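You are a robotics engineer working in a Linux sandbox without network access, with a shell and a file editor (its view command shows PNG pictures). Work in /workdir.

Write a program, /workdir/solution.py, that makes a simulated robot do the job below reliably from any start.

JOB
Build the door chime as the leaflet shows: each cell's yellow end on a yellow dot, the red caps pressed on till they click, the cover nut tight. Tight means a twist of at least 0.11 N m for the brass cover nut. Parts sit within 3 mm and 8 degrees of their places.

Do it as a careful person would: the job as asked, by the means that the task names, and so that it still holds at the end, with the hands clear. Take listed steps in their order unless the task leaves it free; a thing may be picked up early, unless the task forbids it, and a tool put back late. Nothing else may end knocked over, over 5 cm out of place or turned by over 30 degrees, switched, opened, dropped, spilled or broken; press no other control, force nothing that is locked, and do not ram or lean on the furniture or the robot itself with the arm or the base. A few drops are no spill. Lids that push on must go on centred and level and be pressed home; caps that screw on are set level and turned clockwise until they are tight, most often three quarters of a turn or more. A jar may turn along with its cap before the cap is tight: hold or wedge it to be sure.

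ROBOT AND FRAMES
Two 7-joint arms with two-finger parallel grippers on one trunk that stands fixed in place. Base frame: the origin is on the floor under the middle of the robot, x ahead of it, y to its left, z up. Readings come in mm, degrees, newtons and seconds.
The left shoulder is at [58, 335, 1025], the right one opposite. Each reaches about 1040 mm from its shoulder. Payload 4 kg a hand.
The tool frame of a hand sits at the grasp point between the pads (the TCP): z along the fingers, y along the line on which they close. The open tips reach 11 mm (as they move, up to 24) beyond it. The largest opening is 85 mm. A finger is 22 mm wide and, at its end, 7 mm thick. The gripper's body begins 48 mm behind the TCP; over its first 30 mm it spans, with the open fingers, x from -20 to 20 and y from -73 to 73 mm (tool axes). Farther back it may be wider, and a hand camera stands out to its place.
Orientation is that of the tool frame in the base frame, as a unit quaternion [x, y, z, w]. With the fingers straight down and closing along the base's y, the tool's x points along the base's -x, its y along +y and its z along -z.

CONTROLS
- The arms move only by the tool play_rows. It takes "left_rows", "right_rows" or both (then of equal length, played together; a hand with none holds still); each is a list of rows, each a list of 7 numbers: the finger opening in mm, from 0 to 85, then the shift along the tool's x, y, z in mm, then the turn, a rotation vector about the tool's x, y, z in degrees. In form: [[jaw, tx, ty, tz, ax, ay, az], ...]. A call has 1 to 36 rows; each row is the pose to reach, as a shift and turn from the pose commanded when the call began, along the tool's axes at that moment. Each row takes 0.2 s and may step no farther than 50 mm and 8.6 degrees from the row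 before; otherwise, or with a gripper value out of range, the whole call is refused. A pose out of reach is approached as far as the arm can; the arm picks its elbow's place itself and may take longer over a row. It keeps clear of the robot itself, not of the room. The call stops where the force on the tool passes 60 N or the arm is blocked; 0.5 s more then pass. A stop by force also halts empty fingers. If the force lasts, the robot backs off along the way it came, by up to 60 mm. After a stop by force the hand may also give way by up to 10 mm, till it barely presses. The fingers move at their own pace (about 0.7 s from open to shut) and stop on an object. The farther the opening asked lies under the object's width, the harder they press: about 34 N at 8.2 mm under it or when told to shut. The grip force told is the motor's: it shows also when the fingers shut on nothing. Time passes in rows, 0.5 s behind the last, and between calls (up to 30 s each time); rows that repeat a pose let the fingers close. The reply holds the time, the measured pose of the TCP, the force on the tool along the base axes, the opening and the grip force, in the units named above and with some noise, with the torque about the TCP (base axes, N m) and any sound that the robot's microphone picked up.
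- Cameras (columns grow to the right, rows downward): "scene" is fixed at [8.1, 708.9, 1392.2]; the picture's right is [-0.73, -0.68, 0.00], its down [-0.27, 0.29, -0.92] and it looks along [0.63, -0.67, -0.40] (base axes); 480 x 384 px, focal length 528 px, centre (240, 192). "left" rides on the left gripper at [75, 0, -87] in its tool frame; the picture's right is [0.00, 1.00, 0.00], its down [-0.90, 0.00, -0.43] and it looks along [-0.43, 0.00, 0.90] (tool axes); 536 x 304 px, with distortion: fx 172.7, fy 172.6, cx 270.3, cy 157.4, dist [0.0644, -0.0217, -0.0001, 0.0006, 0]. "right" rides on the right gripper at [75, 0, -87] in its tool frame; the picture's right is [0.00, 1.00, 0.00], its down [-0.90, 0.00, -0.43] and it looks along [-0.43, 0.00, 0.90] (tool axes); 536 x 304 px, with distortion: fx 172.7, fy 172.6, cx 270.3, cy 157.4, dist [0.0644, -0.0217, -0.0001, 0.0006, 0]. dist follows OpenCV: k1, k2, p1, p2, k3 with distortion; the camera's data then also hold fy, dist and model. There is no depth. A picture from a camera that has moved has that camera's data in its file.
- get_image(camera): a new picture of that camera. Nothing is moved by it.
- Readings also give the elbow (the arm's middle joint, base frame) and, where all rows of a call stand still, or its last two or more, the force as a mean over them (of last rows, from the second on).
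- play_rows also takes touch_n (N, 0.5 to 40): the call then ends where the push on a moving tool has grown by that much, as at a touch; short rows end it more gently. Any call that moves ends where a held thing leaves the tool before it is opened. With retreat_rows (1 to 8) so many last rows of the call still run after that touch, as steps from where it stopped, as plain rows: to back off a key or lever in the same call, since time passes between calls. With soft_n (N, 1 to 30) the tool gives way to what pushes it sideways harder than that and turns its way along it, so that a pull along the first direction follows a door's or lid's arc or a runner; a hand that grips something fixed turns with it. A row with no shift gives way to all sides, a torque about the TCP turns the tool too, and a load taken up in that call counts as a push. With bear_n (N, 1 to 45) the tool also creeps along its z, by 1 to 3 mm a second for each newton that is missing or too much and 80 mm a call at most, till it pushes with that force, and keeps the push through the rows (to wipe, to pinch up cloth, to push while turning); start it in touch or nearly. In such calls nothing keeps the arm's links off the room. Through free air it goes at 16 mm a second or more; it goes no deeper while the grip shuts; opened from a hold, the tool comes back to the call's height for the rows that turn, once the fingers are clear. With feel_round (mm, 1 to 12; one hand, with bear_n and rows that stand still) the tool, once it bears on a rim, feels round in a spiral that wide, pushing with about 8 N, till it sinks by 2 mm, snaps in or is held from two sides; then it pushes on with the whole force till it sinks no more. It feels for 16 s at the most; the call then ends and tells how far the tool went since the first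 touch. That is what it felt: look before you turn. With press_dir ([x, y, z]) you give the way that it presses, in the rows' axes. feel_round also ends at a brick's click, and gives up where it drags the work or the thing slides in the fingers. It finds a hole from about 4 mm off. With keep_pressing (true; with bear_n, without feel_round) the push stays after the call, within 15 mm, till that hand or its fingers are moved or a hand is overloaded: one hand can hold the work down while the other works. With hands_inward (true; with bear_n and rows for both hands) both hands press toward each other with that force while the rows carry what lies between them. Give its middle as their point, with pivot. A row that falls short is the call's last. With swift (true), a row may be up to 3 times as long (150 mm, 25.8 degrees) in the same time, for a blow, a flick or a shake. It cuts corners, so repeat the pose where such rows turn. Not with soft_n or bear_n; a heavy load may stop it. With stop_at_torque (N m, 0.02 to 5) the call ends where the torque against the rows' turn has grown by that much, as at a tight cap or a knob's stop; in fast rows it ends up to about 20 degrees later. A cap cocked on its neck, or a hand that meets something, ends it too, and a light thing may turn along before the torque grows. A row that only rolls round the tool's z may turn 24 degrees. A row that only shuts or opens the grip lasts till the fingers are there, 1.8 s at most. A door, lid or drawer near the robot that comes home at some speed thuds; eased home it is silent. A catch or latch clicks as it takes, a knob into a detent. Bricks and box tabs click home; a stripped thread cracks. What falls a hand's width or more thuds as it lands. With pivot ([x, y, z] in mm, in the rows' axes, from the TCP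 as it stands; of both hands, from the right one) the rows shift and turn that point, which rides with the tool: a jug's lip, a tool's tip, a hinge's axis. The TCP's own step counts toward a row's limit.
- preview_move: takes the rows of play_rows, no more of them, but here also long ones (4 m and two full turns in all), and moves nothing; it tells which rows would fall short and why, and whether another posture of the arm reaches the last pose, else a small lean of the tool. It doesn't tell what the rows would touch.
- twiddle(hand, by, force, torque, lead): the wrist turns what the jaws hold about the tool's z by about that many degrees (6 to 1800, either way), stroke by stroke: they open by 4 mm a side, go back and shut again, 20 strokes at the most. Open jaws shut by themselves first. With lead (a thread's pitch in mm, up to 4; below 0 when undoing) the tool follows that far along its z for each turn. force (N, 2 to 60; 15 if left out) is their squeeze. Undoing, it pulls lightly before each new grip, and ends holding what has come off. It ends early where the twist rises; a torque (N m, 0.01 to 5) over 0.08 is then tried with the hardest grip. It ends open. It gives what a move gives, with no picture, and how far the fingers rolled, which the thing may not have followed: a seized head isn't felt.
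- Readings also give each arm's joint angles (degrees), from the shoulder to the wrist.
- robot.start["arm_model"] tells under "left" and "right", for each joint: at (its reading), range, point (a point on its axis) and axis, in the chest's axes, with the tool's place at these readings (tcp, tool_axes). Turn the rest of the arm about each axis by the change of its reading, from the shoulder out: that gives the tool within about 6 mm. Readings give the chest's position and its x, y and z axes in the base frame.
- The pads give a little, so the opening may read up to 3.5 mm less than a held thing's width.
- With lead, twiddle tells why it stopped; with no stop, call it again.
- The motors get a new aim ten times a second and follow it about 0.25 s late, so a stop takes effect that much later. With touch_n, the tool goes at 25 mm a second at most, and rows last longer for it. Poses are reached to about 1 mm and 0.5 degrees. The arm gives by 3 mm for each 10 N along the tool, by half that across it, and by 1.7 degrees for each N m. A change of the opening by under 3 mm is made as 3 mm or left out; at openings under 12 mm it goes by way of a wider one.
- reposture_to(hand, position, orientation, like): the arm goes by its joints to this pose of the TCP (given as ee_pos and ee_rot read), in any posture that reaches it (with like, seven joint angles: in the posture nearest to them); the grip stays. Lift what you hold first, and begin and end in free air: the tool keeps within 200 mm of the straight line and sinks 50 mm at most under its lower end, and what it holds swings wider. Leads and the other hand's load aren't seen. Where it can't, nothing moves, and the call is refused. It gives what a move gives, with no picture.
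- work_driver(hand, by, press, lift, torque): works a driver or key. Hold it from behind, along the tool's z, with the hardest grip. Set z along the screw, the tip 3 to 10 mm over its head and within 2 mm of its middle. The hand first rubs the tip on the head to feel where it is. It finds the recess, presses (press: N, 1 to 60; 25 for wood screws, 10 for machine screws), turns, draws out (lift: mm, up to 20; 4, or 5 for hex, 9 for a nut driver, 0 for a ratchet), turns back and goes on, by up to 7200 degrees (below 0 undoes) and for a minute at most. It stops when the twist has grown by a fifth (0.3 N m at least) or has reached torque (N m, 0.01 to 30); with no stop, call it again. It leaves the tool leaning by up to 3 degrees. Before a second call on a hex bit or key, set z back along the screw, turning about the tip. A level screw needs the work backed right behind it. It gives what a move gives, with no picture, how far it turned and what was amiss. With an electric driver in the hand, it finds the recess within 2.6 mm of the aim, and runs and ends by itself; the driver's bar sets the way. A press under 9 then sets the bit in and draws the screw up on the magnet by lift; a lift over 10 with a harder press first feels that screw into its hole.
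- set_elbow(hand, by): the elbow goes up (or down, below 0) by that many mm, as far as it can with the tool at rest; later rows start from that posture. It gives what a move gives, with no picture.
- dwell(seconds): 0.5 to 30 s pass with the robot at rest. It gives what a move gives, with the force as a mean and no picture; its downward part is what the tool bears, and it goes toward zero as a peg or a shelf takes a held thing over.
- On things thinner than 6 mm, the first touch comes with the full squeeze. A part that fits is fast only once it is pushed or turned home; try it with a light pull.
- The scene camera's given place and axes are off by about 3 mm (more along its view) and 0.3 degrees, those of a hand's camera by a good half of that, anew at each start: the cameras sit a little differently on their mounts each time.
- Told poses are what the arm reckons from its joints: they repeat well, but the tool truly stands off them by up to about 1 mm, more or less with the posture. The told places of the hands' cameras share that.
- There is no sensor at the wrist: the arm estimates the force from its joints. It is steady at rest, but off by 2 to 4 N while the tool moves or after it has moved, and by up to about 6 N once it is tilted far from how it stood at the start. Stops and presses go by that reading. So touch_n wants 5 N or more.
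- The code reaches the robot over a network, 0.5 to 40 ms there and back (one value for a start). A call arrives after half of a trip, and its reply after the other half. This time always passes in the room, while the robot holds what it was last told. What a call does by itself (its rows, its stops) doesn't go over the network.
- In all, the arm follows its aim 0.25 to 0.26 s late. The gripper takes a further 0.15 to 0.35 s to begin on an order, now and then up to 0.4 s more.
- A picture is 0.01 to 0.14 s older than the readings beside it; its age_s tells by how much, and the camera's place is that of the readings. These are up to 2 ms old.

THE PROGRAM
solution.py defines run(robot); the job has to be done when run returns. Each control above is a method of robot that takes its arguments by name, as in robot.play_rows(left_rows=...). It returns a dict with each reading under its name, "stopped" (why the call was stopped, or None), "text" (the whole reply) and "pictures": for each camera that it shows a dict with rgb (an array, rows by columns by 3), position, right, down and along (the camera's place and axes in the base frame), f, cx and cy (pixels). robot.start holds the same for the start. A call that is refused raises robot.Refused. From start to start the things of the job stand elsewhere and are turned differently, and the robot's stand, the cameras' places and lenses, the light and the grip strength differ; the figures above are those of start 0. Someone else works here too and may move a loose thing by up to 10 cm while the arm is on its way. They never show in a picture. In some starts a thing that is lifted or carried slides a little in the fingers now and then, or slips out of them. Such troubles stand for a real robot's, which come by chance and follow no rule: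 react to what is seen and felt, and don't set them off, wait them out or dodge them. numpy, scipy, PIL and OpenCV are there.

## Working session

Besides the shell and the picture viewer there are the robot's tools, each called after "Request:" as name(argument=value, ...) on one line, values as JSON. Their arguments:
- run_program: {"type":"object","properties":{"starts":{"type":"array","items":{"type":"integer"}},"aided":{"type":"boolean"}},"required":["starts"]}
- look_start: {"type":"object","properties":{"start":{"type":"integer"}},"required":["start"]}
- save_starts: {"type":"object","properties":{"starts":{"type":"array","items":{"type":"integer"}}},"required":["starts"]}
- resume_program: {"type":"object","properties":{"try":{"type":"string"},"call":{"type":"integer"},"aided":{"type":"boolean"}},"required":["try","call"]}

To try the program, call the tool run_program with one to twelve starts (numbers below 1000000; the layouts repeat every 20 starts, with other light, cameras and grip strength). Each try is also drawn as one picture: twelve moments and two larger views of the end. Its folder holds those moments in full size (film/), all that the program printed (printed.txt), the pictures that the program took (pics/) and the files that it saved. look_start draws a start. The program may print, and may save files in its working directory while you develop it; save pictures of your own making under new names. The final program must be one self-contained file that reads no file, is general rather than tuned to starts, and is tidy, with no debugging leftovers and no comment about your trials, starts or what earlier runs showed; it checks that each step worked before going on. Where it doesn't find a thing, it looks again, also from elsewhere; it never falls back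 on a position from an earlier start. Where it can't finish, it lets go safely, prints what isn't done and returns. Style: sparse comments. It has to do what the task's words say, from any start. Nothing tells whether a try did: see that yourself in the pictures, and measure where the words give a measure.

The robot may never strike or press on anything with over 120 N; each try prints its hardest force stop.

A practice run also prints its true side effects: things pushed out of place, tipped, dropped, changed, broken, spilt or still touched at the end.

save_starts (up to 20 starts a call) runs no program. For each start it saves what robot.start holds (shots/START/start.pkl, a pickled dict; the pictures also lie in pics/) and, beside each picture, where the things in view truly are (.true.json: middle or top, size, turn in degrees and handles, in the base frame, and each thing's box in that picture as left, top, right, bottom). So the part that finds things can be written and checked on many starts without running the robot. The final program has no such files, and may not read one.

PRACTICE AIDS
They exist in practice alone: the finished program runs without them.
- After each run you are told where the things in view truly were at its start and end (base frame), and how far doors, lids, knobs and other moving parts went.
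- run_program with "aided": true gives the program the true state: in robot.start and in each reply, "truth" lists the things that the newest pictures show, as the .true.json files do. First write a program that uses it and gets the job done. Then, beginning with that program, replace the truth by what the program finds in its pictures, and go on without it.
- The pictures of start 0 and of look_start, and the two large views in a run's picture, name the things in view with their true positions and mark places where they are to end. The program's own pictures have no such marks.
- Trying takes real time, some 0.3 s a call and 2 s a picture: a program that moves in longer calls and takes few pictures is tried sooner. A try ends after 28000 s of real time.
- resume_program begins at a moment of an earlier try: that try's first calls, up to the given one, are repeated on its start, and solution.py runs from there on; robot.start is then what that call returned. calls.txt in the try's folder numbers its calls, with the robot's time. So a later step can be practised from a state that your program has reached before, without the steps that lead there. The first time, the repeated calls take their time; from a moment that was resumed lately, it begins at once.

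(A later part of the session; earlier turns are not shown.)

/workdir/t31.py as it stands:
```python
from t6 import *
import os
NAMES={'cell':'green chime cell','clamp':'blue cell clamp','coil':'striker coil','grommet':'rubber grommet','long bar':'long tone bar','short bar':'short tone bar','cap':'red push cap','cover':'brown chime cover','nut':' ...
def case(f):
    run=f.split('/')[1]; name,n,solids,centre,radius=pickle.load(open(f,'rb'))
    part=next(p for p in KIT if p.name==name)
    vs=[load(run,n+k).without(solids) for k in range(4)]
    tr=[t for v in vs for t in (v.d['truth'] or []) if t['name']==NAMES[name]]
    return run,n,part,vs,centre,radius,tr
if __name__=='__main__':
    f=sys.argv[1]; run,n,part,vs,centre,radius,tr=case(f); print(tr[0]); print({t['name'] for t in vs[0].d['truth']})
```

```bash
cd /workdir && sed -n 1,420p src/d_job.py
```

```text
# ---------------------------------------------------------------- the job

TRANSIT, LANE, EDGE, BACK, WALL = 72.0, 45.0, -135.0, 306.0, 490.0
# Places in the chime's frame, and the hand's pitch, from which the bench is looked over.
OVERVIEWS = {"left": [(-170, -10, 130, 0), (-340, -10, 130, 0), (-420, 130, 170, 25), (-260, 90, 160, 20)],
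             "right": [(0, -20, 130, 0), (170, -10, 130, 0), (290, -10, 130, 0), (280, 130, 180, 25),
                       (190, 130, 180, 25)]}
FIXTURES = ([(pose(), (230, 125, PLATE_TOP)), (pose(STUD_X), (10, 10, STUD_TOP))]
            + [(pose(-30, 23.5 * j), (105, 11, 20)) for j in (-1, 1)]
            + [(pose(x, y * j), (10, 10, 14)) for x, y in ((-105.5, 53), (105.5, 53), (78, 18), (102, 18)) for j in (-1, 1)]
            + [(pose(x, y), (8, 8, PIN_TOP)) for x, y in (*PINS, (-102.5, 0), (42.5, 0))])
KIT = {COVER: 1, LONG_BAR: 1, SHORT_BAR: 1, CLAMP: 1, COIL: 1, CELL: 4, CAP: 4, GROMMET: 4, NUT: 1}
# Heights over its seat: where a part first meets the chime, where it counts as in, where it is sent;
# and the push that it may get.
SEATING = {CELL: (9, 6, -6, 25), CLAMP: (9.5, 2.5, -3, 10), COIL: (8, 2.5, -3, 8), GROMMET: (22, 2.5, -2, 14),
           LONG_BAR: (12, 4, 2, 10), SHORT_BAR: (12, 4, 2, 10), CAP: (8, 4, -3, 14), COVER: (17, 2.5, -3, 12),
           NUT: (5.6, 2.3, -6, 8)}
# How far over its seat a part may stand once it is pressed, and the hardest press that it may get.
PRESSES = {CELL: (1, 38), CLAMP: (1.5, 15), COIL: (1.5, 15), GROMMET: (2, 5), LONG_BAR: (1.5, 12),
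           SHORT_BAR: (1.5, 12), CAP: (0.5, 45), COVER: (1.5, 15), NUT: (2.5, -9)}
COVER_SEAT, NUT_SEAT = pose(z=PLATE_TOP), pose(STUD_X, 0, 47)
THREAD, TIGHT = 6.7, 0.17


class Failure(Exception):
    pass


class Blocked(Failure):
    pass


def aligned(T, other):
    """T, or T turned half round, whichever is more like the other pose."""
    return T @ pose(yaw=180 * (T[:3, 0] @ other[:3, 0] < 0))


def distances(points, T, size):
    p = apply(inv(T), points) - [0, 0, size[2] / 2]
    return np.linalg.norm(np.maximum(np.abs(p) - np.divide(size, 2), 0), axis=-1)


class Job:
    def __init__(self, robot):
        self.robot = robot
        self.left, self.right = Hand(robot, "left"), Hand(robot, "right")
        self.active = self.chime = self.bench = self.sides = None
        self.leaflets, self.racks, self.homes = [], [], {}
        self.random = np.random.default_rng(0)
        self.needed = dict(KIT)
        self.loose = {part: [] for part in KIT}
        self.measured = None
        self.todo, self.built, self.misses = [], [], []

    # ------------------------------------------------------------ getting about

    def park(self, hand):
        y = 400 if hand is self.left else -330
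        if self.chime is not None:
            y = self.chime[1, 3] + (430 if hand is self.left else -310)
        goal = hand.facing(pose(400, y, hand.shoulder[2] + 80), 0 if hand is self.left else -60)
        if hand.chime is None:
            hand.raise_elbow()
            hand.move(goal)
        else:
            self.travel(hand, goal, above=50)

    def use(self, hand):
        if self.active not in (None, hand):
            self.park(self.active)
        self.active = hand

    def cruise(self, hand):
        """The TCP's height over the bench at which fingers and load pass over everything."""
        if not hand.load:
            return TRANSIT + TIPS
        underside = apply(inv(hand.grip), box(*hand.load.size[:2], 0, 0))
        return TRANSIT + max(TIPS, hand.grip[2, 3], -underside[:, 2].min())

    def unwind(self, hand):
        """Sets the arm's posture right, high over the bench's front."""
        H = pose(430, hand.sign * np.clip(hand.sign * hand.aim[1, 3], 100, 270), hand.shoulder[2] + 90)
        H = hand.facing(H, hand.bearing(H) + hand.sign * hand.roll(hand.aim))
        hand.move(*self.route(hand, H, 50, LANE), touch_n=20)
        if np.linalg.norm(hand.at[:3, 3] - H[:3, 3]) < 60:
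            with suppress(self.robot.Refused):
                hand.unwind()

    def route(self, hand, goal, above, lane):
        """Poses that lead to goal above everything on the bench, keeping in front of the leaflet."""
        C = hand.chime if self.bench is None else self.bench
        turn = abs(hand.coordinates(goal)[6] - hand.coordinates(hand.aim)[6])
        if hand.load:
            lane = min(lane, 75 - hand.load.size[0 if turn > 25 else 1] / 2)
        ends = []
        for H in (hand.aim, goal):
            _, v, w = apply(inv(C), H[:3, 3])
            lifted = raised(H, max(0, self.cruise(hand) + above - w))
            # Turning a steeply tilted hand would swing the elbow out.
            turning = lifted if tilt_of(H) < 27 else pose(*lifted[:3, 3], yaw_of(H))
            ends.append([lifted, pose(*C[:3, 1] * min(0, lane - v)) @ turning])
        way = ends[0] + ends[1][::-1]
        if apart(hand.aim, goal) < 40 and turn < 20 and not above:
            way = [raised(H, max(hand.aim[2, 3], goal[2, 3]) - H[2, 3]) for H in (hand.aim, goal)]
        elif hand.load and hand.load.size[1] < 100:
            way = self.skim(hand, way, above, min(hand.aim[2, 3], goal[2, 3]))
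        return [hand.leaned(H) for H in way + [goal]]

    def skim(self, hand, way, above, lowest):
        """The way, lowered to what is needed to carry the load clear: a part that slips should not fall far."""
        way = [posed(p) for p in hand.steps(way[0], way[1:], 25)]
        points = np.array([apply(H, np.vstack([hand.outline(), envelope(hand.gap)])) for H in way])
        bench = [(self.bench, (2000, 2000, 10)), (self.bench @ pose(-600), (420, 600, 50))]
        boxes, drops = self.obstacles() + self.leaflets + bench, np.zeros(len(way))
        for _ in range(6):
            lowered = points - np.outer(drops, [0, 0, 1])[:, None]
            drops += np.maximum(np.min([distances(lowered, *b).min(1) for b in boxes], axis=0) - 15 - above, 0)
        drops = np.clip(ndimage.minimum_filter1d(drops, 3), 0, [max(H[2, 3] - lowest, 0) for H in way])
        return [raised(H, -drop) for H, drop in zip(way, drops)]

    def travel(self, hand, goal, above=0, lane=LANE, jaw=None, rest=2):
        hand.raise_elbow()
        for again in range(3):
            if hand.wound_up() and apart(hand.aim, goal) > 40 or hand.joints[5] < 0 or again == 2:
                self.unwind(hand)
            care = {"touch_n": 15} if again else {}
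            if not hand.move(*self.route(hand, goal, above + 40 * bool(again), lane), jaw=jaw, rest=rest,
                             step=32 if hand.load else 45, **care):
                return
        raise Blocked("the hand's way is blocked")

    def obstacles(self, ignore=None):
        boxes = [(self.chime @ T, size) for T, size in FIXTURES]
        things = [(part, self.chime @ seat) for part, seat in self.built]
        things += [(part, T) for part in KIT for T in self.likely(part) if T is not ignore]
        for part, T in things:
            under = T[2, 3] - self.chime[2, 3]
            shapes = [(T, (230, 125, 39)), (T @ pose(-26), (96, 24, 51))] if part is COVER else [(T, part.size)]
            boxes += [(raised(P, -under), np.add(size, [0, 0, under])) for P, size in shapes]
        return boxes

    def crowding(self, poses, gap, ignore):
        """A cost for each pose of a hand that comes near other things, or near a grip that has just failed."""
        points = np.array([apply(H, envelope(gap)) for H in poses])
        u, v, w = np.moveaxis(apply(inv(self.bench), points), -1, 0)
        cost = 40 * np.maximum(0, -w.min(1)) + 8 * np.maximum(0, np.maximum(u - WALL, v - BACK).max(1))
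        for T, (length, width, height) in self.obstacles(ignore):
            if np.linalg.norm(points[:, 0] - T[:3, 3], axis=1).min() < 250:
                cost += 40 * np.maximum(3 - distances(points, T, (length, width, height - 3)).min(1), 0)
        for leaflet in self.leaflets:
            room = distances(points, *leaflet)
            cost += 8 * np.maximum(16 - room.min(1), 0) + 10 * (room == 0).sum(1)
        for miss in self.misses:
            cost += [150 * np.exp(-(apart(H, miss) / 6) ** 2 - (wrap(yaw_of(H) - yaw_of(miss), 180) / 25) ** 2)
                     for H in poses]
        return cost

    # ------------------------------------------------------------ finding the way round

    def find_chime(self, hand):
        hand.raise_elbow()
        for x, y in ((400, -70), (480, -70), (400, -220), (400, 80)):
            hand.move(hand.facing(pose(x, y, hand.shoulder[2] + 90)), jaw=85, rest=2)
            view = hand.look()
            for z in hand.shoulder[2] - np.array([120, 150, 90, 180]):
                for rough, in candidates(view, PLATE, np.array([x + 80, y, z]), 280):
                    fit = lying([view], PLATE, rough, 8, 30)
                    fit = lying([view], PLATE, fit.pose, 4, 10)
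                    if fit.score > 0.7 and fit.support > 60:
                        return aligned(fit.pose, pose(yaw=-90) if self.chime is None else self.chime)
        raise Failure("the chime's base was not found")

    def calibrate(self, hand):
        """Views the base from four sides and feels its height, then fits it and the camera's mount."""
        self.use(hand)
        for again in range(3):
            C = hand.chime = self.find_chime(hand) if again or self.chime is None else self.chime
            views = []
            for k in range(4):
                self.travel(hand, hand.facing(C @ pose(-30 * hand.sign, 0, 105)) @ pose(yaw=hand.sign * 90 * k), jaw=85)
                views.append(hand.look())
            _, C, score = fit_mount(views, lying(views, PLATE, C, 12, 30).pose)
            log("plate", untwist(inv(hand.chime) @ C), score)  #D
            if score < 0.6:
                continue
            bed = pose(*apply(C, [-30, 0, BED_TOP + TIPS]), yaw_of(hand.aim))
            self.travel(hand, raised(bed, 25), jaw=0)
            self.touch(hand, raised(bed, -20), slack=35)
            mount, C, score = fit_mount(views, raised(C, hand.at[2, 3] - bed[2, 3]))
            hand.rise(60)
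            log("mount", hand.side, mount, untwist(C), score)  #D
            if abs(mount[:3]).max() < 12 and score > 0.6:
                hand.mount, hand.chime = mount, C
                return views
        raise Failure("the chime's base could not be measured")

    def touch(self, hand, goal, slack=1e9, force=7, step=10):
        """Moves towards goal until the hand meets something within slack of it."""
        for _ in range(3):
            stopped = hand.move(goal, step=step, touch_n=force)
            if not stopped or np.linalg.norm(hand.at[:3, 3] - goal[:3, 3]) < slack:
                break
        return stopped

    def read_dots(self, views):
        """Turns the chime's frame so that the dots lie in the cradles, and tells each one's side."""
        def yellow(C):
            return np.array([[np.mean([share(view, "brass", apply(C, cylinder(5, BED_TOP, BED_TOP, x, y)))
                                       for view in views]) for y in (-DOT_Y, DOT_Y)] for x in CRADLES])

        turn = max(pose(), pose(yaw=180), key=lambda T: np.ptp(yellow(self.right.chime @ T), axis=1).sum())
        self.chime = self.right.chime = self.right.chime @ turn
        log("dots", yellow(self.chime).tolist())  #D
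        return np.where(yellow(self.chime).argmax(1), 1, -1)

    def overviews(self, hand, shift=0):
        self.use(hand)
        views = []
        for u, v, w, pitch in OVERVIEWS[hand.side]:
            H = hand.facing(self.bench @ pose(u + shift, v, w)) @ pitched(-pitch)
            self.travel(hand, H, jaw=85, lane=130 if hand.aim[2, 3] > H[2, 3] - 55 else LANE)
            views.append(hand.look())
        return views

    def find_leaflets(self, views):
        """Leaning boxes for the leaflets, from the white along their feet."""
        us, vs = np.arange(-640, 320, 4), np.arange(80, 170, 2)
        grid = apply(self.bench, np.dstack([*np.meshgrid(us, vs), np.zeros((len(vs), len(us)))]))
        white, count = 0, 1e-6
        for view in views:
            colour, seen = view.colours_at(grid)
            seen &= np.linalg.norm(grid - view.eye, axis=2) < 400
            white, count = white + likeness(colour, "white") * seen, count + seen
        white = white / count > 0.4
        foot = int(np.argmax(white[:, us > -300].sum(1) > 50))
        runs = ndimage.label(ndimage.binary_closing(white[max(foot - 4, 0):foot + 5].any(0), np.ones(5)))[0]
        for run, in ndimage.find_objects(runs):
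            u0, u1 = us[run][0] - 2, us[run][-1] + 2
            if u1 - u0 > 60:
                T = self.bench @ pose((u0 + u1) / 2, vs[foot] - 3) @ rolled(-23)
                self.leaflets.append((T @ pose(0, 100, -100), (u1 - u0, 200, 400)))
                log("leaflet", u0, u1, vs[foot])  #D

    def likely(self, part):
        return self.loose[part][:self.needed[part]]

    def pages(self):
        return [apply(T, box(length, 0, 100, height, 0, -width / 2)) for T, (length, width, height) in self.leaflets]

    def on_bench(self, T):
        u, v, _ = apply(inv(self.bench), T[:3, 3])
        return abs(u) < WALL and EDGE + 3 < v < BACK

    def spot(self, view, part, centre, radius):
        """Sightings of loose parts of this kind: those on the bench and on no other known thing."""
        solids = [solids_of(PLATE, self.chime)] + [solids_of(p, self.chime @ T) for p, T in self.built]
        solids += [solids_of(p, T) for p in KIT if p.size[0] > part.size[0] for T in self.likely(p)]
        free = view.without(solids + self.pages())
        fits = []
        for fit in sightings(view, part, centre, radius):
            middle = apply(fit.pose, [[[0, 0, part.size[2] / 2]]])
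            ring = apply(fit.pose, cylinder(part.size[0] + 24, 0, 0))
            if free.colours_at(middle)[1].all() and (part.period or share(free, "wood", ring) > 0.5):
                fits.append(fit)
        return [fit for fit in fits if self.on_bench(fit.pose)]

    def survey(self, views, part):
        """Where the views show parts of this kind, the surest first."""
        heaps = []
        for view in views:
            centre = np.r_[apply(view.tool, [-30, 0, 0])[:2], self.chime[2, 3] + part.rest]
            for fit in self.spot(view, part, centre, 240):
                heap = next((h for h in heaps if apart(h[0].pose, fit.pose) < 12), [])
                if not heap:
                    heaps.append(heap)
                heap.append(fit)

        def trust(heap):
            return sum(fit.score ** 2 for fit in heap)

        heaps = sorted((heap for heap in heaps if trust(heap) > 0.45), key=trust, reverse=True)
        log("stock", part.name, [(np.round(h[0].pose[:2, 3]).tolist(), [round(f.score, 1) for f in h]) for h in heaps])  #D
        return [max(heap, key=lambda fit: fit.support * fit.score).pose for heap in heaps]

    def prepare(self):
        self.park(self.left)
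        self.sides = self.read_dots(self.calibrate(self.right))
        self.bench = self.chime
        views = self.overviews(self.right)
        self.calibrate(self.left)
        if apart(self.left.chime, self.chime) > 6:
            self.chime = self.right.chime = raised(self.left.chime, self.chime[2, 3] - self.left.chime[2, 3])
        views += self.overviews(self.left)
        self.find_leaflets(views)
        for part in KIT:
            self.loose[part] = self.survey(views, part)
        self.racks = [(T, (max(p.size[0], 80), 60, 3)) for p in KIT if p.rest for T in self.likely(p)]
        self.homes = {p: T for p in KIT if p.size[0] > 100 for T in self.likely(p)}
        self.todo = self.steps()

    def search(self, part, shift):
        for hand in sorted((self.left, self.right), key=lambda hand: hand is not self.active):
            self.loose[part] = self.survey(self.overviews(hand, shift), part)
            if self.loose[part]:
                return
        for u in (0, -150, 150, -300, 290):
            if self.recover(part, self.bench @ pose(u + shift, -20)):
                return

    # ------------------------------------------------------------ taking a part

    def plan(self, hand, part, T, seat):
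        """The best grip for taking the part from T to its seat, and what it costs."""
        options = []
        for roll, pitch in product((0,) if part.period else (0, 7, -7), (0, 4, 8, 13, -4, -8)):
            grips = [part.grip(yaw, pitch, roll) for yaw in part.turns]
            lean = 2.5 * abs(pitch) + 5 * abs(roll)
            taking = [T @ G for G in grips]
            placing = np.array([hand.strain(self.chime @ seat @ G) for G in grips])
            cost = (self.crowding(taking, part.opening, T) + [hand.strain(H) for H in taking]
                    + (placing if part.period == 360 else placing.min()) + lean)
            options.append((cost.min() + 4 * (hand is not self.active), grips[cost.argmin()]))
            if cost.min() < lean + 10:
                break
        return min(options, key=lambda option: option[0])

    def fetch(self, part, seat):
        """Takes the handiest loose part of this kind. Returns the hand, or None if the part has gone."""
        cost, G, hand, T = min(((*self.plan(hand, part, T, seat), hand, T) for T in self.likely(part)
                                for hand in (self.left, self.right)), key=lambda option: option[0])
        log("plan", part.name, hand.side, cost, (inv(self.chime) @ T)[:3, 3], untwist(G))  #D
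        TAG[0] = "hover " + part.name  #D
        self.use(hand)
        if part is COVER:
            self.watch(hand, hand.facing(hand.chime))
        self.travel(hand, raised(T @ G, part.size[2] - part.tips + 22), jaw=part.opening)
        now = self.identify(hand.look(), part, T)
        self.loose[part] = [P for P in self.loose[part] if P is not T]
        if now is None:
            self.recover(part, T)
            return None
        if apart(now, T) > 8 or abs(wrap(yaw_of(now) - yaw_of(T))) > 10:
            self.loose[part].insert(0, now)
            return None
        self.left.clicks = self.right.clicks = 0
        self.misses.append(now @ G)
        self.grasp(hand, part, now, G)
        return hand

    def identify(self, view, part, T):
        """The part that was last seen at T, as it lies now."""
        others = [P for P in self.likely(part) if P is not T]
        for radius in (20, 130):
            fits = [fit for fit in self.spot(view, part, T[:3, 3], radius)
                    if all(apart(fit.pose, P) > 10 for P in others)]
            if not fits and radius == 20:
                fits = [fit for fit in [lying([view], part, T)] if fit.score > 0.6 and shows(view, part, fit.pose)]
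            if fits:
                now = max(fits, key=lambda fit: fit.score - apart(fit.pose, T) / 500).pose
                log("seen", untwist(inv(T) @ now), [f.score for f in fits])  #D
                if part.period != 360:
                    turn = wrap(yaw_of(now) - yaw_of(T), part.period) if part.period else 0
                    now = pose(*now[:3, 3], yaw_of(T) + turn)
                return now
        log("not seen")  #D
        return T if T is self.measured else None

    def grasp(self, hand, part, T, G, short=3):
        """Takes the part, if the fingers get down to within so much of where they should be."""
        goal = hand.leaned(T @ G)
        goal = raised(goal, 0.2 * tilt_of(inv(T @ G) @ goal))
        hand.move(hand.leaned(raised(goal, part.size[2] - part.tips + 4)))
        self.touch(hand, goal, step=10 if short == 3 else 3)
        if hand.at[2, 3] - goal[2, 3] < short:
            hand.set_jaw(part.width - part.squeeze)
        if not hand.holds(part) or hand.jaw > part.width:
            hand.set_jaw(part.opening)
            hand.rise(part.size[2] + 20)
            raise Slipped
        # The pads centre the part and square it to themselves; a long part keeps most of its roll.
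        G = inv(T) @ hand.at @ pose(z=-TIPS)
        turn = pose(yaw=yaw_of(G) - (wrap(yaw_of(G), 180) if part.period else 0))
        x, _, z, roll, pitch, _ = untwist(inv(turn) @ G)
        G = twist([x, 0, z, 0.7 * roll if part.play[3] else 0, pitch, 0]) @ pose(z=TIPS)
        hand.load, hand.origin, hand.grip = part, hand.at, turn @ G if part.period else G
        self.misses.clear()
        hand.rise(12, step=6)

    def lay(self, hand, goal):
        """Sets what the fingers hold down, by touch, with the hand near goal."""
        log("PUT BACK")  #D
        self.travel(hand, raised(goal, 20), above=15)
        self.touch(hand, raised(goal, -5), slack=12, step=3)
        height = hand.load.size[2] if hand.load else 15
        hand.set_jaw(min(hand.gap + 12, 85))
        hand.rise(height + 20)

    # ------------------------------------------------------------ getting a dropped part back

    def inspect(self, part, place, radius):
        """Views a place from four sides. Returns the views and the pose of a stray part there, or None."""
        u, v, _ = apply(inv(self.bench), place[:3, 3])
        over = self.bench @ pose(np.clip(u, -380, 300), np.clip(v, -60, LANE), 100 + part.size[0] / 4)
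        hand = min((self.left, self.right), key=lambda hand: hand.strain(hand.facing(over)) + 20 * (hand is not self.active))
        self.use(hand)
        kinds = (part, *LOOKALIKES.get(part, ()))
        views = []
        for k in sorted(range(4), reverse=bool(hand.roll(hand.aim) > 170)):
            self.travel(hand, hand.facing(over) @ pose(yaw=hand.sign * 90 * k) @ pose(-15), above=15, jaw=85)
            TAG[0] = "stray " + part.name  #D
            views.append(hand.look())
        if abs(u) < 130 and part is not COVER:
            self.track(hand, views[0])
        known = [solids_of(p, self.chime @ seat, 0.5) for p, seat in self.built if p in kinds]
        known += [solids_of(p, T) for p in kinds for T in self.likely(p)]
        views = [view.without(known + self.pages()) for view in views]
        pickle.dump((part.name, views[0].n, known + self.pages(), np.r_[place[:2, 3], hand.chime[2, 3]], radius), open(f"i{views[0].n:03d}.pkl", "wb"))  #D
        found = locate(views, part, np.r_[place[:2, 3], hand.chime[2, 3]], radius)
```

```bash
cd /workdir && sed -n 420,820p src/d_job.py
```

```text
        found = locate(views, part, np.r_[place[:2, 3], hand.chime[2, 3]], radius)
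        return views, next((T for T in found if self.on_bench(T) and self.borne(part, T)), None)

    def borne(self, part, T):
        """Whether a part at T would lie on the bench or against something known."""
        middle = apply(T, [0, 0, part.size[2] / 2])
        nearest = min(distances(middle, *box) for box in self.obstacles() + self.racks)
        return middle[2] - self.chime[2, 3] < max(part.size[1:]) / 2 + 4 or nearest < np.linalg.norm(part.size) / 2 + 10

    def resting(self, views, part, T):
        """The part's pose if it lies at T ready to be taken: upright, on the bench or its rack. Else None."""
        length, _, height = part.size
        x, y, z = apply(T, [0, 0, height / 2]) - [0, 0, height / 2]
        level = min(self.active.chime[2, 3] + np.array([0, part.rest]), key=lambda level: abs(level - z))
        fit = lying(views, part, pose(x, y, level, yaw_of(T)), 3)
        off_base = distances(solids_of(part, fit.pose, -1), self.chime, (*PLATE.size[:2], 200)).min() > 1
        crowded = self.crowding([fit.pose @ part.grip(yaw, 0) for yaw in part.turns], part.opening, None).min()
        log("resting", z - level, tilt_of(T), T[2, 0] * length / 2, fit.score, off_base, crowded)  #D
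        flat = tilt_of(T) < 20 and abs(z - level) < 2.5 + length / 100 and abs(T[2, 0]) * length < 8
        return fit.pose if flat and off_base and crowded < 100 and fit.score > 0.4 else None

    def ways_to_hold(self, part, T):
        """For a part that lies anyhow at T: stand-ins for it, their poses, the turn that rights each, and a cost."""
        length, width, height = part.size
        if part is COVER:
            yield from ((replace(part, grip_x=5 * k), T @ pose(yaw=90 + 90 * k), pose(), 0) for k in (-1, 1))
            return
        roll = roll_of(T)
        c, s = np.abs([np.cos(np.radians(roll)), np.sin(np.radians(roll))])
        face, across, tall = (width, height)[int(s > c)], width * c + height * s, width * s + height * c
        if part is CELL or not part.period:
            across, tall = face, (height, width)[int(s > c)]
        middle = pose(*apply(T, [0, 0, height / 2]), yaw_of(T))
        middle = middle @ pitched(np.clip(-np.degrees(np.arcsin(T[2, 0])), -20, 20) * bool(part.period))
        tipped = abs(roll) > 45
        for yaw in range(0, 360, 180 if length > 100 else 90 if part.period or s > c else 15):
            P = middle @ pose(0, 0, -tall / 2, yaw)
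            shape = replace(part, size=(length, across, tall), width=face, spare=across - face + 2,
                            tips=min(part.tips, tall - 12) if part is COIL else part.tips)
            tip, cost = rolled(28 * tipped * (length > 100) * np.sign(P[:3, 1] @ T[:3, 2])), 40 * tipped
            if yaw % 180 and (part.period or tipped):
                shape = replace(part, size=(across, length, tall), width=length, tips=min(part.tips, 4))
                # Held like this it can be set up: the end on the camera's side will be the top.
                if tipped and (P[:3, 0] @ T[:3, 2] < 0.5 or part not in (CAP, COIL, NUT)):
                    tip, cost = pitched(73), 0
                elif part.period:
                    cost += 20
            for x in np.arange(-3, 4) * min(shape.size[0] / 8, 20):
                yield replace(shape, grip_x=x), P, tip, cost + 20 * abs(x + 3.5 * (tip[0, 2] > 0)) / shape.size[0]

    def set_down(self, hand, part, tip):
        """The hand's pose that lays its load, tipped like this, where it came from or on a roomy spot."""
        load, H = hand.outline(), tip @ hand.grip
        H = raised(H, 0.5 - apply(H, np.vstack([load, envelope(hand.load.width)]))[:, 2].min())
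        spots = [self.bench @ pose(u, v) for u in range(-300, 220, 25) for v in (-95, -75, -55, -35)]
        goals = [T @ pose(yaw=yaw) @ H for T in spots for yaw in range(0, 360, 18)]
        if part in self.homes:
            goals = [self.homes[part] @ pose(yaw=yaw) @ H for yaw in (0, 180)]
        points = np.array([apply(H, load) for H in goals])
        room = [distances(points, T, size).min(1) for T, size in self.obstacles() + self.racks]
        room = np.min(room + [np.maximum(apply(inv(self.bench), points)[..., 1].min(1) - EDGE, 0) / 2], axis=0)
        costs = 900 / (room + 3) + self.crowding(goals, hand.load.opening, None) + [hand.strain(H) for H in goals]
        costs += self.random.uniform(0, 4, len(goals))
        log("release", costs.min(), room[costs.argmin()], untwist(inv(self.bench) @ goals[costs.argmin()])[:3], hand.roll(goals[costs.argmin()]), tilt_of(goals[costs.argmin()]))  #D
        return goals[costs.argmin()]

    def retrieve(self, hand, part, T):
        """Picks up a part however it lies and lays it down, turned towards upright."""
        options = []
        for shape, P, tip, cost in self.ways_to_hold(part, T):
            length, _, height = shape.size
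            highest = height - 2 if shape.width != part.size[0] or part is not COIL else height / 2 - 6
            if part is CELL and length > 20 or not part.period and tilt_of(T) > 45:
                highest = height / 2 + 2.5
            for tips in np.arange(shape.tips, highest, 1.5):
                G = replace(shape, tips=tips).grip(0, 15 * (tip[0, 2] > 0))
                H = P @ G
                effort = cost + 3 * (tips - shape.tips) + hand.strain(H) + self.crowding([H], shape.opening - 2, None)[0]
                options.append((effort, replace(shape, tips=tips), P, G, tip, highest - tips + 0.5))
        cost, shape, P, G, tip, short = min(options, key=lambda option: option[0])
        log("RETRIEVE", part.name, cost, shape.width, shape.spare, shape.tips, shape.grip_x, short, tilt_of(tip), untwist(inv(self.chime) @ P))  #D
        if cost > 150 and self.misses:
            self.misses.clear()
            return self.nudge(hand, part, T)
        self.misses.append(P @ G)
        self.travel(hand, raised(P @ G, shape.size[2] - shape.tips + 22), above=15, jaw=shape.opening - 2)
        self.grasp(hand, shape, P, G, short)
        self.lay(hand, self.set_down(hand, part, tip))

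    def nudge(self, hand, part, T):
        """Draws a part that cannot be gripped towards more room, with the fingertips on its top."""
        radius = min(part.size[1:]) / 2
        middle = apply(T, [0, 0, part.size[2] / 2])
        starts = [pose(*middle + [0, 0, radius + TIPS], yaw) @ pose(x, y)
                  for yaw in range(0, 360, 30) for x in (-7, 0, 7) for y in (-4, 0, 4)]
        options = []
        for angle in np.radians(np.arange(0, 360, 15)):
            way = np.outer([0, 5, 10, 15, 20], [np.cos(angle), np.sin(angle), 0])
            room = np.min([distances(middle + way, *box) for box in self.obstacles() if box[0][2, 3] + box[1][2] > middle[2]], axis=0)
            costs = sum(self.crowding([pose(*shift) @ H for H in starts], 0, None) for shift in way[::2])
            costs += [hand.strain(H) + 3 * apart(H, pose(*middle)) for H in starts]
            options.append((costs.min() + 1000 * np.sum(1 / (room + 1)) + self.random.uniform(0, 30), starts[costs.argmin()], way[-1]))
        cost, H, shift = min(options, key=lambda option: option[0])
        log("NUDGE", cost, untwist(inv(self.chime) @ H), self.chime[:3, :3].T @ shift)  #D
        self.travel(hand, raised(H, 20), above=15, jaw=0)
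        self.touch(hand, raised(H, -5), slack=12, force=5, step=2)
        hand.move(raised(hand.aim, -2), pose(*shift) @ raised(hand.aim, -2), step=3, touch_n=20)
        hand.rise(25)

    def seat_under(self, part, T):
        """The open seat that a part at T has gone into, if any."""
        deep = 6 if part is CELL else SEATING[part][0] - 1
        for seat in (seat for p, seat in self.todo if p is part):
            off = inv(self.chime @ seat) @ T
            turn = wrap(yaw_of(off), part.period) if part.period else 0
            if apart(off, pose()) < 4 and off[2, 3] < deep and tilt_of(off) < 15 and abs(turn) < 10:
                return seat
        return None

    def recover(self, part, place):
        """Looks for a stray part around a place and sees to it that it lies well. Tells whether there was one."""
        radius = 170
        for _ in range(14):
            with suppress(Slipped, Blocked):
                if self.active.pinches():
                    self.lay(self.active, self.active.origin)
                    place = self.active.at
                views, T = self.inspect(part, place, radius)
                if T is None:
                    return False
                if apart(T, place) > 60:
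                    place, radius = T, 60
                    continue
                self.measured = self.resting(views, part, T)
                if self.measured is not None:
                    self.loose[part].insert(0, self.measured)
                    return True
                seat = self.seat_under(part, T)
                if seat is not None and self.press(self.active, part, seat):
                    return True
                if part is CELL and self.seat_under(part, T @ pose(yaw=180)) is not None:
                    raise Failure("a cell is stuck in a cradle the wrong way round")
                self.retrieve(self.active, part, T)
            place, radius = self.active.at, 170
        raise Failure(f"a {part.name} lies where it cannot be got at")

    # ------------------------------------------------------------ putting it in

    def track(self, hand, view):
        """Follows the base, which stands loose. Returns how far it has moved, None if it is not seen."""
        carried = [solids_of(hand.load, hand.at @ inv(hand.grip))] if hand.load else []

        def measure(C):
            if not self.needed[COVER]:
                return lying([view.without(carried)], COVER, C @ COVER_SEAT, 5, 1)
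            solids = [solids_of(part, C @ T) for part, T in self.built]
            return Fit([view.without(solids + carried)], PLATE.shape, C, [3, 3, 0, 0, 0, 1.5], 7)

        fit = measure(hand.chime)
        log("chime", untwist(inv(hand.chime) @ fit.pose)[[0, 1, 5]], fit.score, fit.support, fit.sigma[[0, 1, 5]], fit.swell)  #D
        if fit.score < 0.6:
            rough = candidates(view.without(carried), PLATE, hand.chime[:3, 3], 130)
            fit = max([fit] + [measure(measure(aligned(T, hand.chime)).pose) for T, in rough], key=lambda f: f.score)
        if fit.score < 0.6 or fit.sigma[:2].max() > 0.4:
            return None
        x, y, _, _, _, yaw = untwist(inv(hand.chime) @ fit.pose)
        for owner in (self, self.left, self.right):
            owner.chime = owner.chime @ pose(x, y, 0, yaw)
        return np.hypot(x, y) + abs(yaw)

    def watch(self, hand, H):
        """Looks at the base from over its middle, with the hand turned like H."""
        if hand.load is COVER:
            self.travel(hand, raised(H, 55))
            TAG[0] = "offer cover"  #D
            return hand.look()
        yaw = yaw_of(inv(hand.chime) @ H)
        height = max(100, self.cruise(hand))
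        for reach, up in ((40, 0), (40, 0), (20, 30), (0, 60), (40, 0)):
            self.travel(hand, hand.chime @ pose(0, reach * np.sin(np.radians(yaw)), height + up, yaw))
            TAG[0] = "offer " + (hand.load.name if hand.load else "")  #D
            view = hand.look()
            moved = self.track(hand, view)
            if moved is not None and moved < 10:
                return view
        raise Failure("the chime's base went out of sight")

    def check_grip(self, hand, view):
        """Measures how the part sits in the fingers. Tells whether that is still known well."""
        part, T = hand.load, hand.at @ inv(hand.grip)
        fit = Fit([view], part.held or part.shape, T, part.play, 4)
        shift = untwist(inv(T) @ fit.pose)
        log("held", shift, fit.score, fit.support, fit.sigma, shows(view, part, fit.pose))  #D
        plain = fit.support > 100 and fit.score > 0.6
        likely = fit.score > 0.3 and shows(view, part, fit.pose) and abs(shift).max() < (5 if part.period else 2)
        if plain or likely:
            hand.grip = inv(fit.pose) @ hand.at
        return plain or likely

    def approach(self, hand, goal, entry):
        """Comes down in short steps, each of which corrects the last one's error."""
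        over = raised(goal, entry + 9)
        hand.move(raised(over, max(0, hand.aim[2, 3] - over[2, 3])), over)
        for height in (6, 3.5, 1.5):
            hand.move(raised(goal, entry + height), step=3, rest=1)

    def tuck(self, hand, goal, seat):
        """Dips a cell's flat end into its cradle, draws it against the wall there and levels the cell."""
        end = hand.chime @ seat @ pose(-CELL.size[0] / 2)

        def at(shift, height, lean):
            return end @ twist([-shift, 0, height, 0, -lean, 0]) @ inv(end) @ goal

        self.approach(hand, at(-2, 0, 7), 9)
        hand.move(at(-2, 6, 7), step=2)
        if hand.at[2, 3] - at(-2, 6, 7)[2, 3] > 1.3:
            return None
        hand.move(at(1, 6, 7), at(1.3, 6.2, 3.5), at(1.6, 6.4, 0), at(2, 3, 0), step=1.2)
        return at(2, 0, 0)

    def lower(self, hand, goal):
        """Lowers the part, working it past an edge in small circles. Tells whether it went in."""
        _, inside, depth, push = SEATING[hand.load]
        k = np.arange(1, 25)
        circles = np.interp(k, [0, 4, 20, 24], [0, 1, 1.8, 0]) * np.exp(1j * k * np.pi / 4)
        for again in range(3):
            if again:
                hand.move(*(pose(c.real, c.imag, height - 1.5 - n / 10) @ goal @ pose(yaw=0.5 * abs(c) * np.sin(2 * n))
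                            for n, c in zip(k, circles)))
            hand.move(raised(goal, depth), step=2, touch_n=push)
            height = hand.at[2, 3] - goal[2, 3]
            log("DOWN" if height < inside else "STALL", hand.load.name, again, hand.chime[:3, :3].T @ (hand.at[:3, 3] - goal[:3, 3]), hand.force)  #D
            if height < inside:
                hand.move(hand.at)
                return True
        return False

    def turned(self, hand, seat):
        """Of the ways round in which the held part fits its seat, the easiest for the hand."""
        yaws = {360: (0,), 180: (0, 180), 0: (90, 75, 105, 60, 120, -90)}[hand.load.period]

        def effort(S):
            H = hand.chime @ S @ hand.grip
            return hand.strain(H) + bool(hand.load.period) * abs(wrap(yaw_of(H) - yaw_of(hand.aim))) / 10

        return min((seat @ pose(yaw=yaw) for yaw in yaws), key=effort)

    def insert(self, hand, seat):
        """Brings the held part into its seat, and tells whether it went in."""
        entry = SEATING[hand.load][0]
        seat = self.turned(hand, seat)
        for _ in range(3):
            if not self.check_grip(hand, self.watch(hand, hand.chime @ seat @ hand.grip)):
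                break
            goal = hand.chime @ seat @ hand.grip
            goal = hand.chime @ pose(*OFF.get(hand.load.name, lambda: (0, 0))()) @ inv(hand.chime) @ goal  #D
            if hand.load is CELL:
                # Its cradle grips it, so once it is in there it cannot be lifted without the base.
                tucked = self.tuck(hand, goal, seat)
                if tucked is not None:
                    hand.move(raised(tucked, -6), step=2, touch_n=25)
                    log("DOWN cell", hand.chime[:3, :3].T @ (hand.at[:3, 3] - tucked[:3, 3]), hand.force)  #D
                    hand.move(hand.at)
                    return True
            else:
                self.approach(hand, goal, entry)
                if self.lower(hand, goal):
                    return True
            TAG[0] = "stall"; hand.look()  #D
            hand.rise(entry + 5 + goal[2, 3] - hand.aim[2, 3], step=3)
        return False

    def push_home(self, hand, part, seat):
        """Presses on the part until it is down or clicks. Returns how far it then stands over its seat."""
        force = PRESSES[part][1]
        top = apply(hand.chime @ seat, [part.grip_x, 0, part.size[2]])
        over = hand.leaned(pose(*top + [0, 0, TIPS + 16], yaw_of(hand.aim)))
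        self.travel(hand, over, jaw=8 if part is GROMMET else 0, rest=4)
        hand.move(raised(over, -23), step=2.5, touch_n=8)
        for pushed in range(0, 49, 6):
            height = apply(hand.at, [0, 0, -TIPS])[2] - 0.15 * tilt_of(over) - top[2]
            log("PRESSED", part.name, pushed, height, hand.force, hand.clicks)  #D
            down = hand.clicks or height < -2.5 if part is CAP else height < 0.1
            if down or hand.force[2] > force or pushed == 48 or hand.move(raised(hand.aim, -6), step=3, rest=1):
                break
        if hand.pinches():
            hand.set_jaw(18)
        hand.rise(pushed + 16 - min(height, 0), step=10)
        return height

    def press(self, hand, part, seat):
        """Presses a part home and ticks its step off. Tells whether it went home."""
        for _ in range(3):
            height = self.push_home(hand, part, seat)
            if abs(height + 1) < PRESSES[part][0] + 1 or part is CAP and hand.clicks:
                self.needed[part] -= 1
                self.built.append((part, seat))
                self.todo = [step for step in self.todo if step[1] is not seat]
                return True
            if part not in (CELL, CAP) or height < -2.5:
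                break
            self.watch(hand, hand.aim)
        log("NOT HOME", height)  #D
        if part in (CELL, CAP) and -2.5 < height < 5:
            # Partly in, it would lift the base with it if it were taken out.
            raise Failure(f"a {part.name} could not be pressed home")
        return False

    def attempt(self, part, seat):
        with suppress(Slipped):
            hand = self.fetch(part, seat)
            if hand is None:
                return
            if self.insert(hand, seat):
                hand.set_jaw(part.width + (4 if part.period else 8))
                hand.move(raised(hand.aim, 8), hand.leaned(raised(hand.aim, part.size[2] - part.tips + 16)), step=8)
                if self.press(hand, part, seat):
                    return
        log("SLIPPED" if not self.active.load else "NOT IN", part.name)  #D
        self.recover(part, self.active.at)

    def install(self, part, seat):
        """Keeps at it until one more part of this kind is in."""
        count, shifts = self.needed[part], [-60, 60, 0]
        for _ in range(16):
            if self.loose[part]:
                self.attempt(part, seat)
            elif shifts:
                self.search(part, shifts.pop())
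            if self.needed[part] < count:
                return
        raise Failure(f"the {part.name} did not go into its place" if self.loose[part] else f"no {part.name} was found")

    # ------------------------------------------------------------ the steps

    def tighten(self, hand):
        yaw = hand.bearing(hand.aim) + hand.sign * (150 + 50 * hand.sign)
        height = THREAD
        for _ in range(8):
            self.travel(hand, pose(*apply(hand.chime @ NUT_SEAT, [0, 0, 55]), yaw), jaw=32)
            TAG[0] = "nut"  #D
            self.track(hand, hand.look())
            goal = pose(*apply(hand.chime @ NUT_SEAT, [0, 0, NUT.tips + TIPS]), yaw)
            self.approach(hand, raised(goal, height), 10)
            self.touch(hand, raised(goal, height), step=3)
            tight = hand.twiddle(720, TIGHT)
            height = float(np.clip(hand.at[2, 3] - goal[2, 3], 1, THREAD))
            hand.move(raised(hand.aim, 24), jaw=32, step=8)
            if tight:
                height = self.push_home(hand, NUT, NUT_SEAT)
                TAG[0] = "tight"; hand.move(raised(hand.aim, 10), jaw=32, rest=3); self.track(hand, hand.look())  #D
                if abs(height) < 2:
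                    return
        raise Failure("the nut is not tight")

    def steps(self):
        """The parts and their seats, in the leaflet's order."""
        return ([(CELL, pose(x, 0, BED_TOP, 90 * side)) for x, side in zip(CRADLES, self.sides)]
                + [(CLAMP, pose(-30, 0, 26)), (COIL, pose(90, 0, PLATE_TOP, 90))]
                + [(GROMMET, pose(x, y, COLLAR_TOP)) for x, y in PINS]
                + [(LONG_BAR, pose(0, 45, 24)), (SHORT_BAR, pose(0, -45, 24))]
                + [(CAP, pose(x, y, 28)) for x, y in PINS]
                + [(COVER, COVER_SEAT), (NUT, raised(NUT_SEAT, THREAD))])

    def build(self):
        if not restore(self):  #D
            self.prepare()  #F
        while self.todo:
            log("STEP", self.todo[0][0].name); dump(self, 1)  #D
            self.install(*self.todo[0])
        self.tighten(self.active)

    def finish(self):
        hand = self.active or self.right
        if hand.load:
            self.lay(hand, hand.origin)
        if hand.chime is not None:
            self.park(hand)


def run(robot):
    job = Job(robot)
    try:
        job.build()
        print("The chime is built.")
    except (Failure, robot.Refused) as trouble:
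        undone = [f"fit {count} x {part.name}" for part, count in job.needed.items() if count]
        print(f"Stopped: {trouble}. Not done: {', '.join(undone + ['tighten the nut'])}.")
    try:
        job.finish()
    except (Failure, Slipped, robot.Refused) as trouble:
        print(f"The hand could not be put aside: {trouble!r}")
```

```bash
cd /workdir && cat rc2.sh; cat t43.py; cat t46.py; cat xinj.py; grep -n 'located\|drop\|RETRIEVE\|resting\|NUDGE\|SLIPPED\|STEP\|stock coil' runs/031_start0/log.txt | tail -40
```

```text
#!/bin/bash
# rc2.sh RUN [n] : terse recovery story
grep -E "\] (INJECT|SLIPPED|NOT |not seen|RETRIEVE|NUDGE|located|stock nut|DOWN nut)|passed its limit|blocked|thud" runs/$1/log.txt | sed -E 's/^\[ *[0-9]+ (c[0-9]+)\] /\1 /; s/ +/ /g; s/\[ /[/g; s/ \]/]/g; s/err \[[^]]*\]//; s/([0-9]{2})\.[0-9]+/\1/g; s/located [a-z]+( bar)?/loc/; s/(RETRIEVE) [a-z]+( bar)? ([0-9.]+) ([0-9.]+) [0-9.]+ ([-0-9.]+) [-0-9.]+ [0-9.]+ ([0-9.]+) .*/R \3 w\4 t\5 tip\6/; s/INJECT/\nINJ/; s/.*thud.*/THUD/; s/.*SLIPPED.*//' | grep -v '^$' | head -${2:-60} | cut -c1-100 | tr '\n' '|' | sed 's/|INJ/\nINJ/g'; echo
# crops of the four views of inspections: t43.py SC W H RUN/iNNN x y z ...
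from t6 import *
from t9 import crop
sc,w,h=map(int,sys.argv[1:4]); ims=[]; a=sys.argv[4:]
for k in range(0,len(a),4):
    run,n=a[k].split('/'); n=int(n); P=np.array(list(map(float,a[k+1:k+4])))
    for i in range(4): ims.append(crop(load(run,n+i),[],P,sc=sc,w=w,h=h))
cv2.imwrite('mine/o.png',tile(ims,4))
# t46.py PARTNAME files... : offline locate on inspections
from t31 import *
from multiprocessing import Pool
def log(*a): pass
import t6; t6.log=log
def one(f):
    run,n,part,vs,centre,radius,tr=case(f)
    if part.name!=sys.argv[1]: return None
    T,c=rough_pose(vs,part,centre,radius); fit=refine(vs,part,T); h=[0,0,part.size[2]/2]
    s=f'{f[5:-4]} cov {c:.2f} tilt {tilt_of(T):3.0f} fit {fit.score:.2f} tilt {tilt_of(fit.pose):3.0f} at {np.round(apply(fit.pose,h)).astype(int)}'
    if tr:
        t=min(tr,key=lambda t:np.linalg.norm(np.array(t['centre'])-apply(T,h)))
        s+=f" true {t['tilt']:3d} d {np.round(apply(T,h)-t['centre']).astype(int)} {np.round(apply(fit.pose,h)-t['centre']).astype(int)}"
    return s.replace('  ',' ')
if __name__=='__main__':
    for s in Pool(2).imap(one,sys.argv[2:]):
        if s: print(s,flush=True)

import random
class Proxy:
    """practice only: opens the fingers in mid-carry"""
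    def __init__(s, r): s.r = r; s.job = None; s.arm = False; s.rng = random.Random(int(r.start['pictures']['scene']['rgb'].astype(int).sum())); s.over = 0.0
    def __getattr__(s, n): return getattr(s.r, n)
    def play_rows(s, **k):
        key = next(n for n in k if n.endswith('_rows')); h = s.job and s.job.active
        if s.arm and h and h.load and len(k[key]) > 5 and 'touch_n' not in k:
            P = [apply(inv(h.chime) @ h.aim @ FLIP @ twist(r[1:]) @ FLIP, [0, 0, 0]) for r in k[key]]
            o = apply(inv(h.chime), h.origin[:3, 3]); idx = [i for i, p in enumerate(P[:-2]) if i > 0 and np.linalg.norm(p - o) < 210] or [1]
            on = [i for i in idx if abs(P[i][0]) < 150 and abs(P[i][1]) < 70]
            i = max(s.rng.choice(on if on and s.rng.random() < s.over else idx) - 2, 0); s.arm = False
            log('INJECT', h.load.name, P[i])
            k[key] = [r if n < i else [h.load.width + 8] + r[1:] for n, r in enumerate(k[key])][:i + 5]
        return s.r.play_rows(**k)
RATE = {'cell': 0.15, 'grommet': 0.25, 'cap': 0.3, 'coil': 0.5, 'clamp': 0.4, 'long bar': 0.3, 'short bar': 0.3, 'cover': 0.4, 'nut': 0.5}
_fetch, _run, _install = Job.fetch, run, Job.install
def fetch(self, part, seat):
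    hand = _fetch(self, part, seat)
    if hand is not None:
        self.robot.job = self
        self.robot.arm = self.fresh and self.robot.rng.random() < RATE[part.name]; self.fresh = False
    return hand
def install(self, part, seat):
    self.fresh = True
    _install(self, part, seat)
Job.fetch, Job.install = fetch, install
def run(robot): _run(Proxy(robot))
63:[ 148 c51] stock coil [([660.0, -234.0], [0.5, 0.6, 0.6, 0.6])]
68:[ 161 c51] STEP cell
96:[ 207 c72] STEP cell
129:[ 250 c96] STEP cell
162:[ 292 c120] STEP cell
191:[ 334 c142] STEP clamp
203:[ 349 c150] SLIPPED clamp
213:[ 365 c158] located clamp 0.66 0.93 485 [ 510.18 -218.81  923.  ] 24.44
222:[ 379 c166] located clamp 0.61 0.91 467 [ 508.58 -218.71  923.38] 22.24
223:[ 380 c166] resting 2.18 22.24 -1.08 0.74 False 0.0
224:[ 380 c166] RETRIEVE clamp 3.33 14 4.36 1.5 0.0 10.63 0.0 [185.57 -64.33  11.87   0.07   0.78 -10.06]
244:[ 416 c183] located clamp 0.57 0.88 453 [ 493.47 -271.07  921.65] 0.04
245:[ 416 c183] resting 0.45 0.04 0.05 0.84 True 0.0
272:[ 458 c203] STEP coil
284:[ 471 c211] SLIPPED coil
303:[ 502 c229] stock coil []
313:[ 514 c238] stock coil []
341:[ 565 c264] located coil 0.21 0.34 94 [ 654.17 -238.06  922.32] 177.7
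380:[ 627 c302] stock coil []
390:[ 637 c311] stock coil []
449:[ 734 c367] stock coil []
459:[ 743 c376] stock coil []
```

```bash
cd /workdir && grep -n 'leant\|blocked' runs/031_start8/log.txt | cut -c1-420; cat runs/031_start0/printed.txt | tail -20
```

```text
294:[ 489 c217]     r at [147.33 -84.68  65.4 ] yaw -107 tilt 49.4 err [-1.59 -2.   21.56] F [ 0.5  2.1 -2. ] gap 61.5 29.5 j -51 26 -49 124 -51 38 121 spl 112  the right upper arm leant on something, up to 48 N | hardest press of base, trunk or arm so far: 39 N | stopped in row 24 (right hand): the arm was blocked (upper arm on something outside); the commanded pose is now the measured one
295:[ 495 c218]     r at [148.23 -83.98 107.2 ] yaw -107 tilt 54.0 err [-0.68 -1.3  63.36] F [-0.09  3.4  -2.7 ] gap 61.5 29.4 j -58 24 -53 122 -52 45 120 spl 113 {'touch_n': 15} the right upper arm leant on something, up to 43 N | hardest press of base, trunk or arm so far: 39 N | stopped in row 19 (right hand): the arm was blocked (upper arm on something outside); the commanded pose is now the measured one
299:[ 518 c222]     r at [149.74 -81.38  27.5 ] yaw -104 tilt 56.8 err [0.82 1.29 8.66] F [-0.7  3.1 -1.2] gap 61.5 29.9 j -39 32 -28 130 -72 45 153 spl 82 {'touch_n': 7} the right upper arm leant on something, up to 76 N | hardest press of base, trunk or arm so far: 74 N | stopped in row 9 (right hand): the arm was blocked (upper arm on something outside); the commanded pose is now the measured one
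Stopped: no coil was found. Not done: fit 1 x cover, fit 1 x long bar, fit 1 x short bar, fit 1 x coil, fit 4 x cap, fit 4 x grommet, fit 1 x nut, tighten the nut.
```

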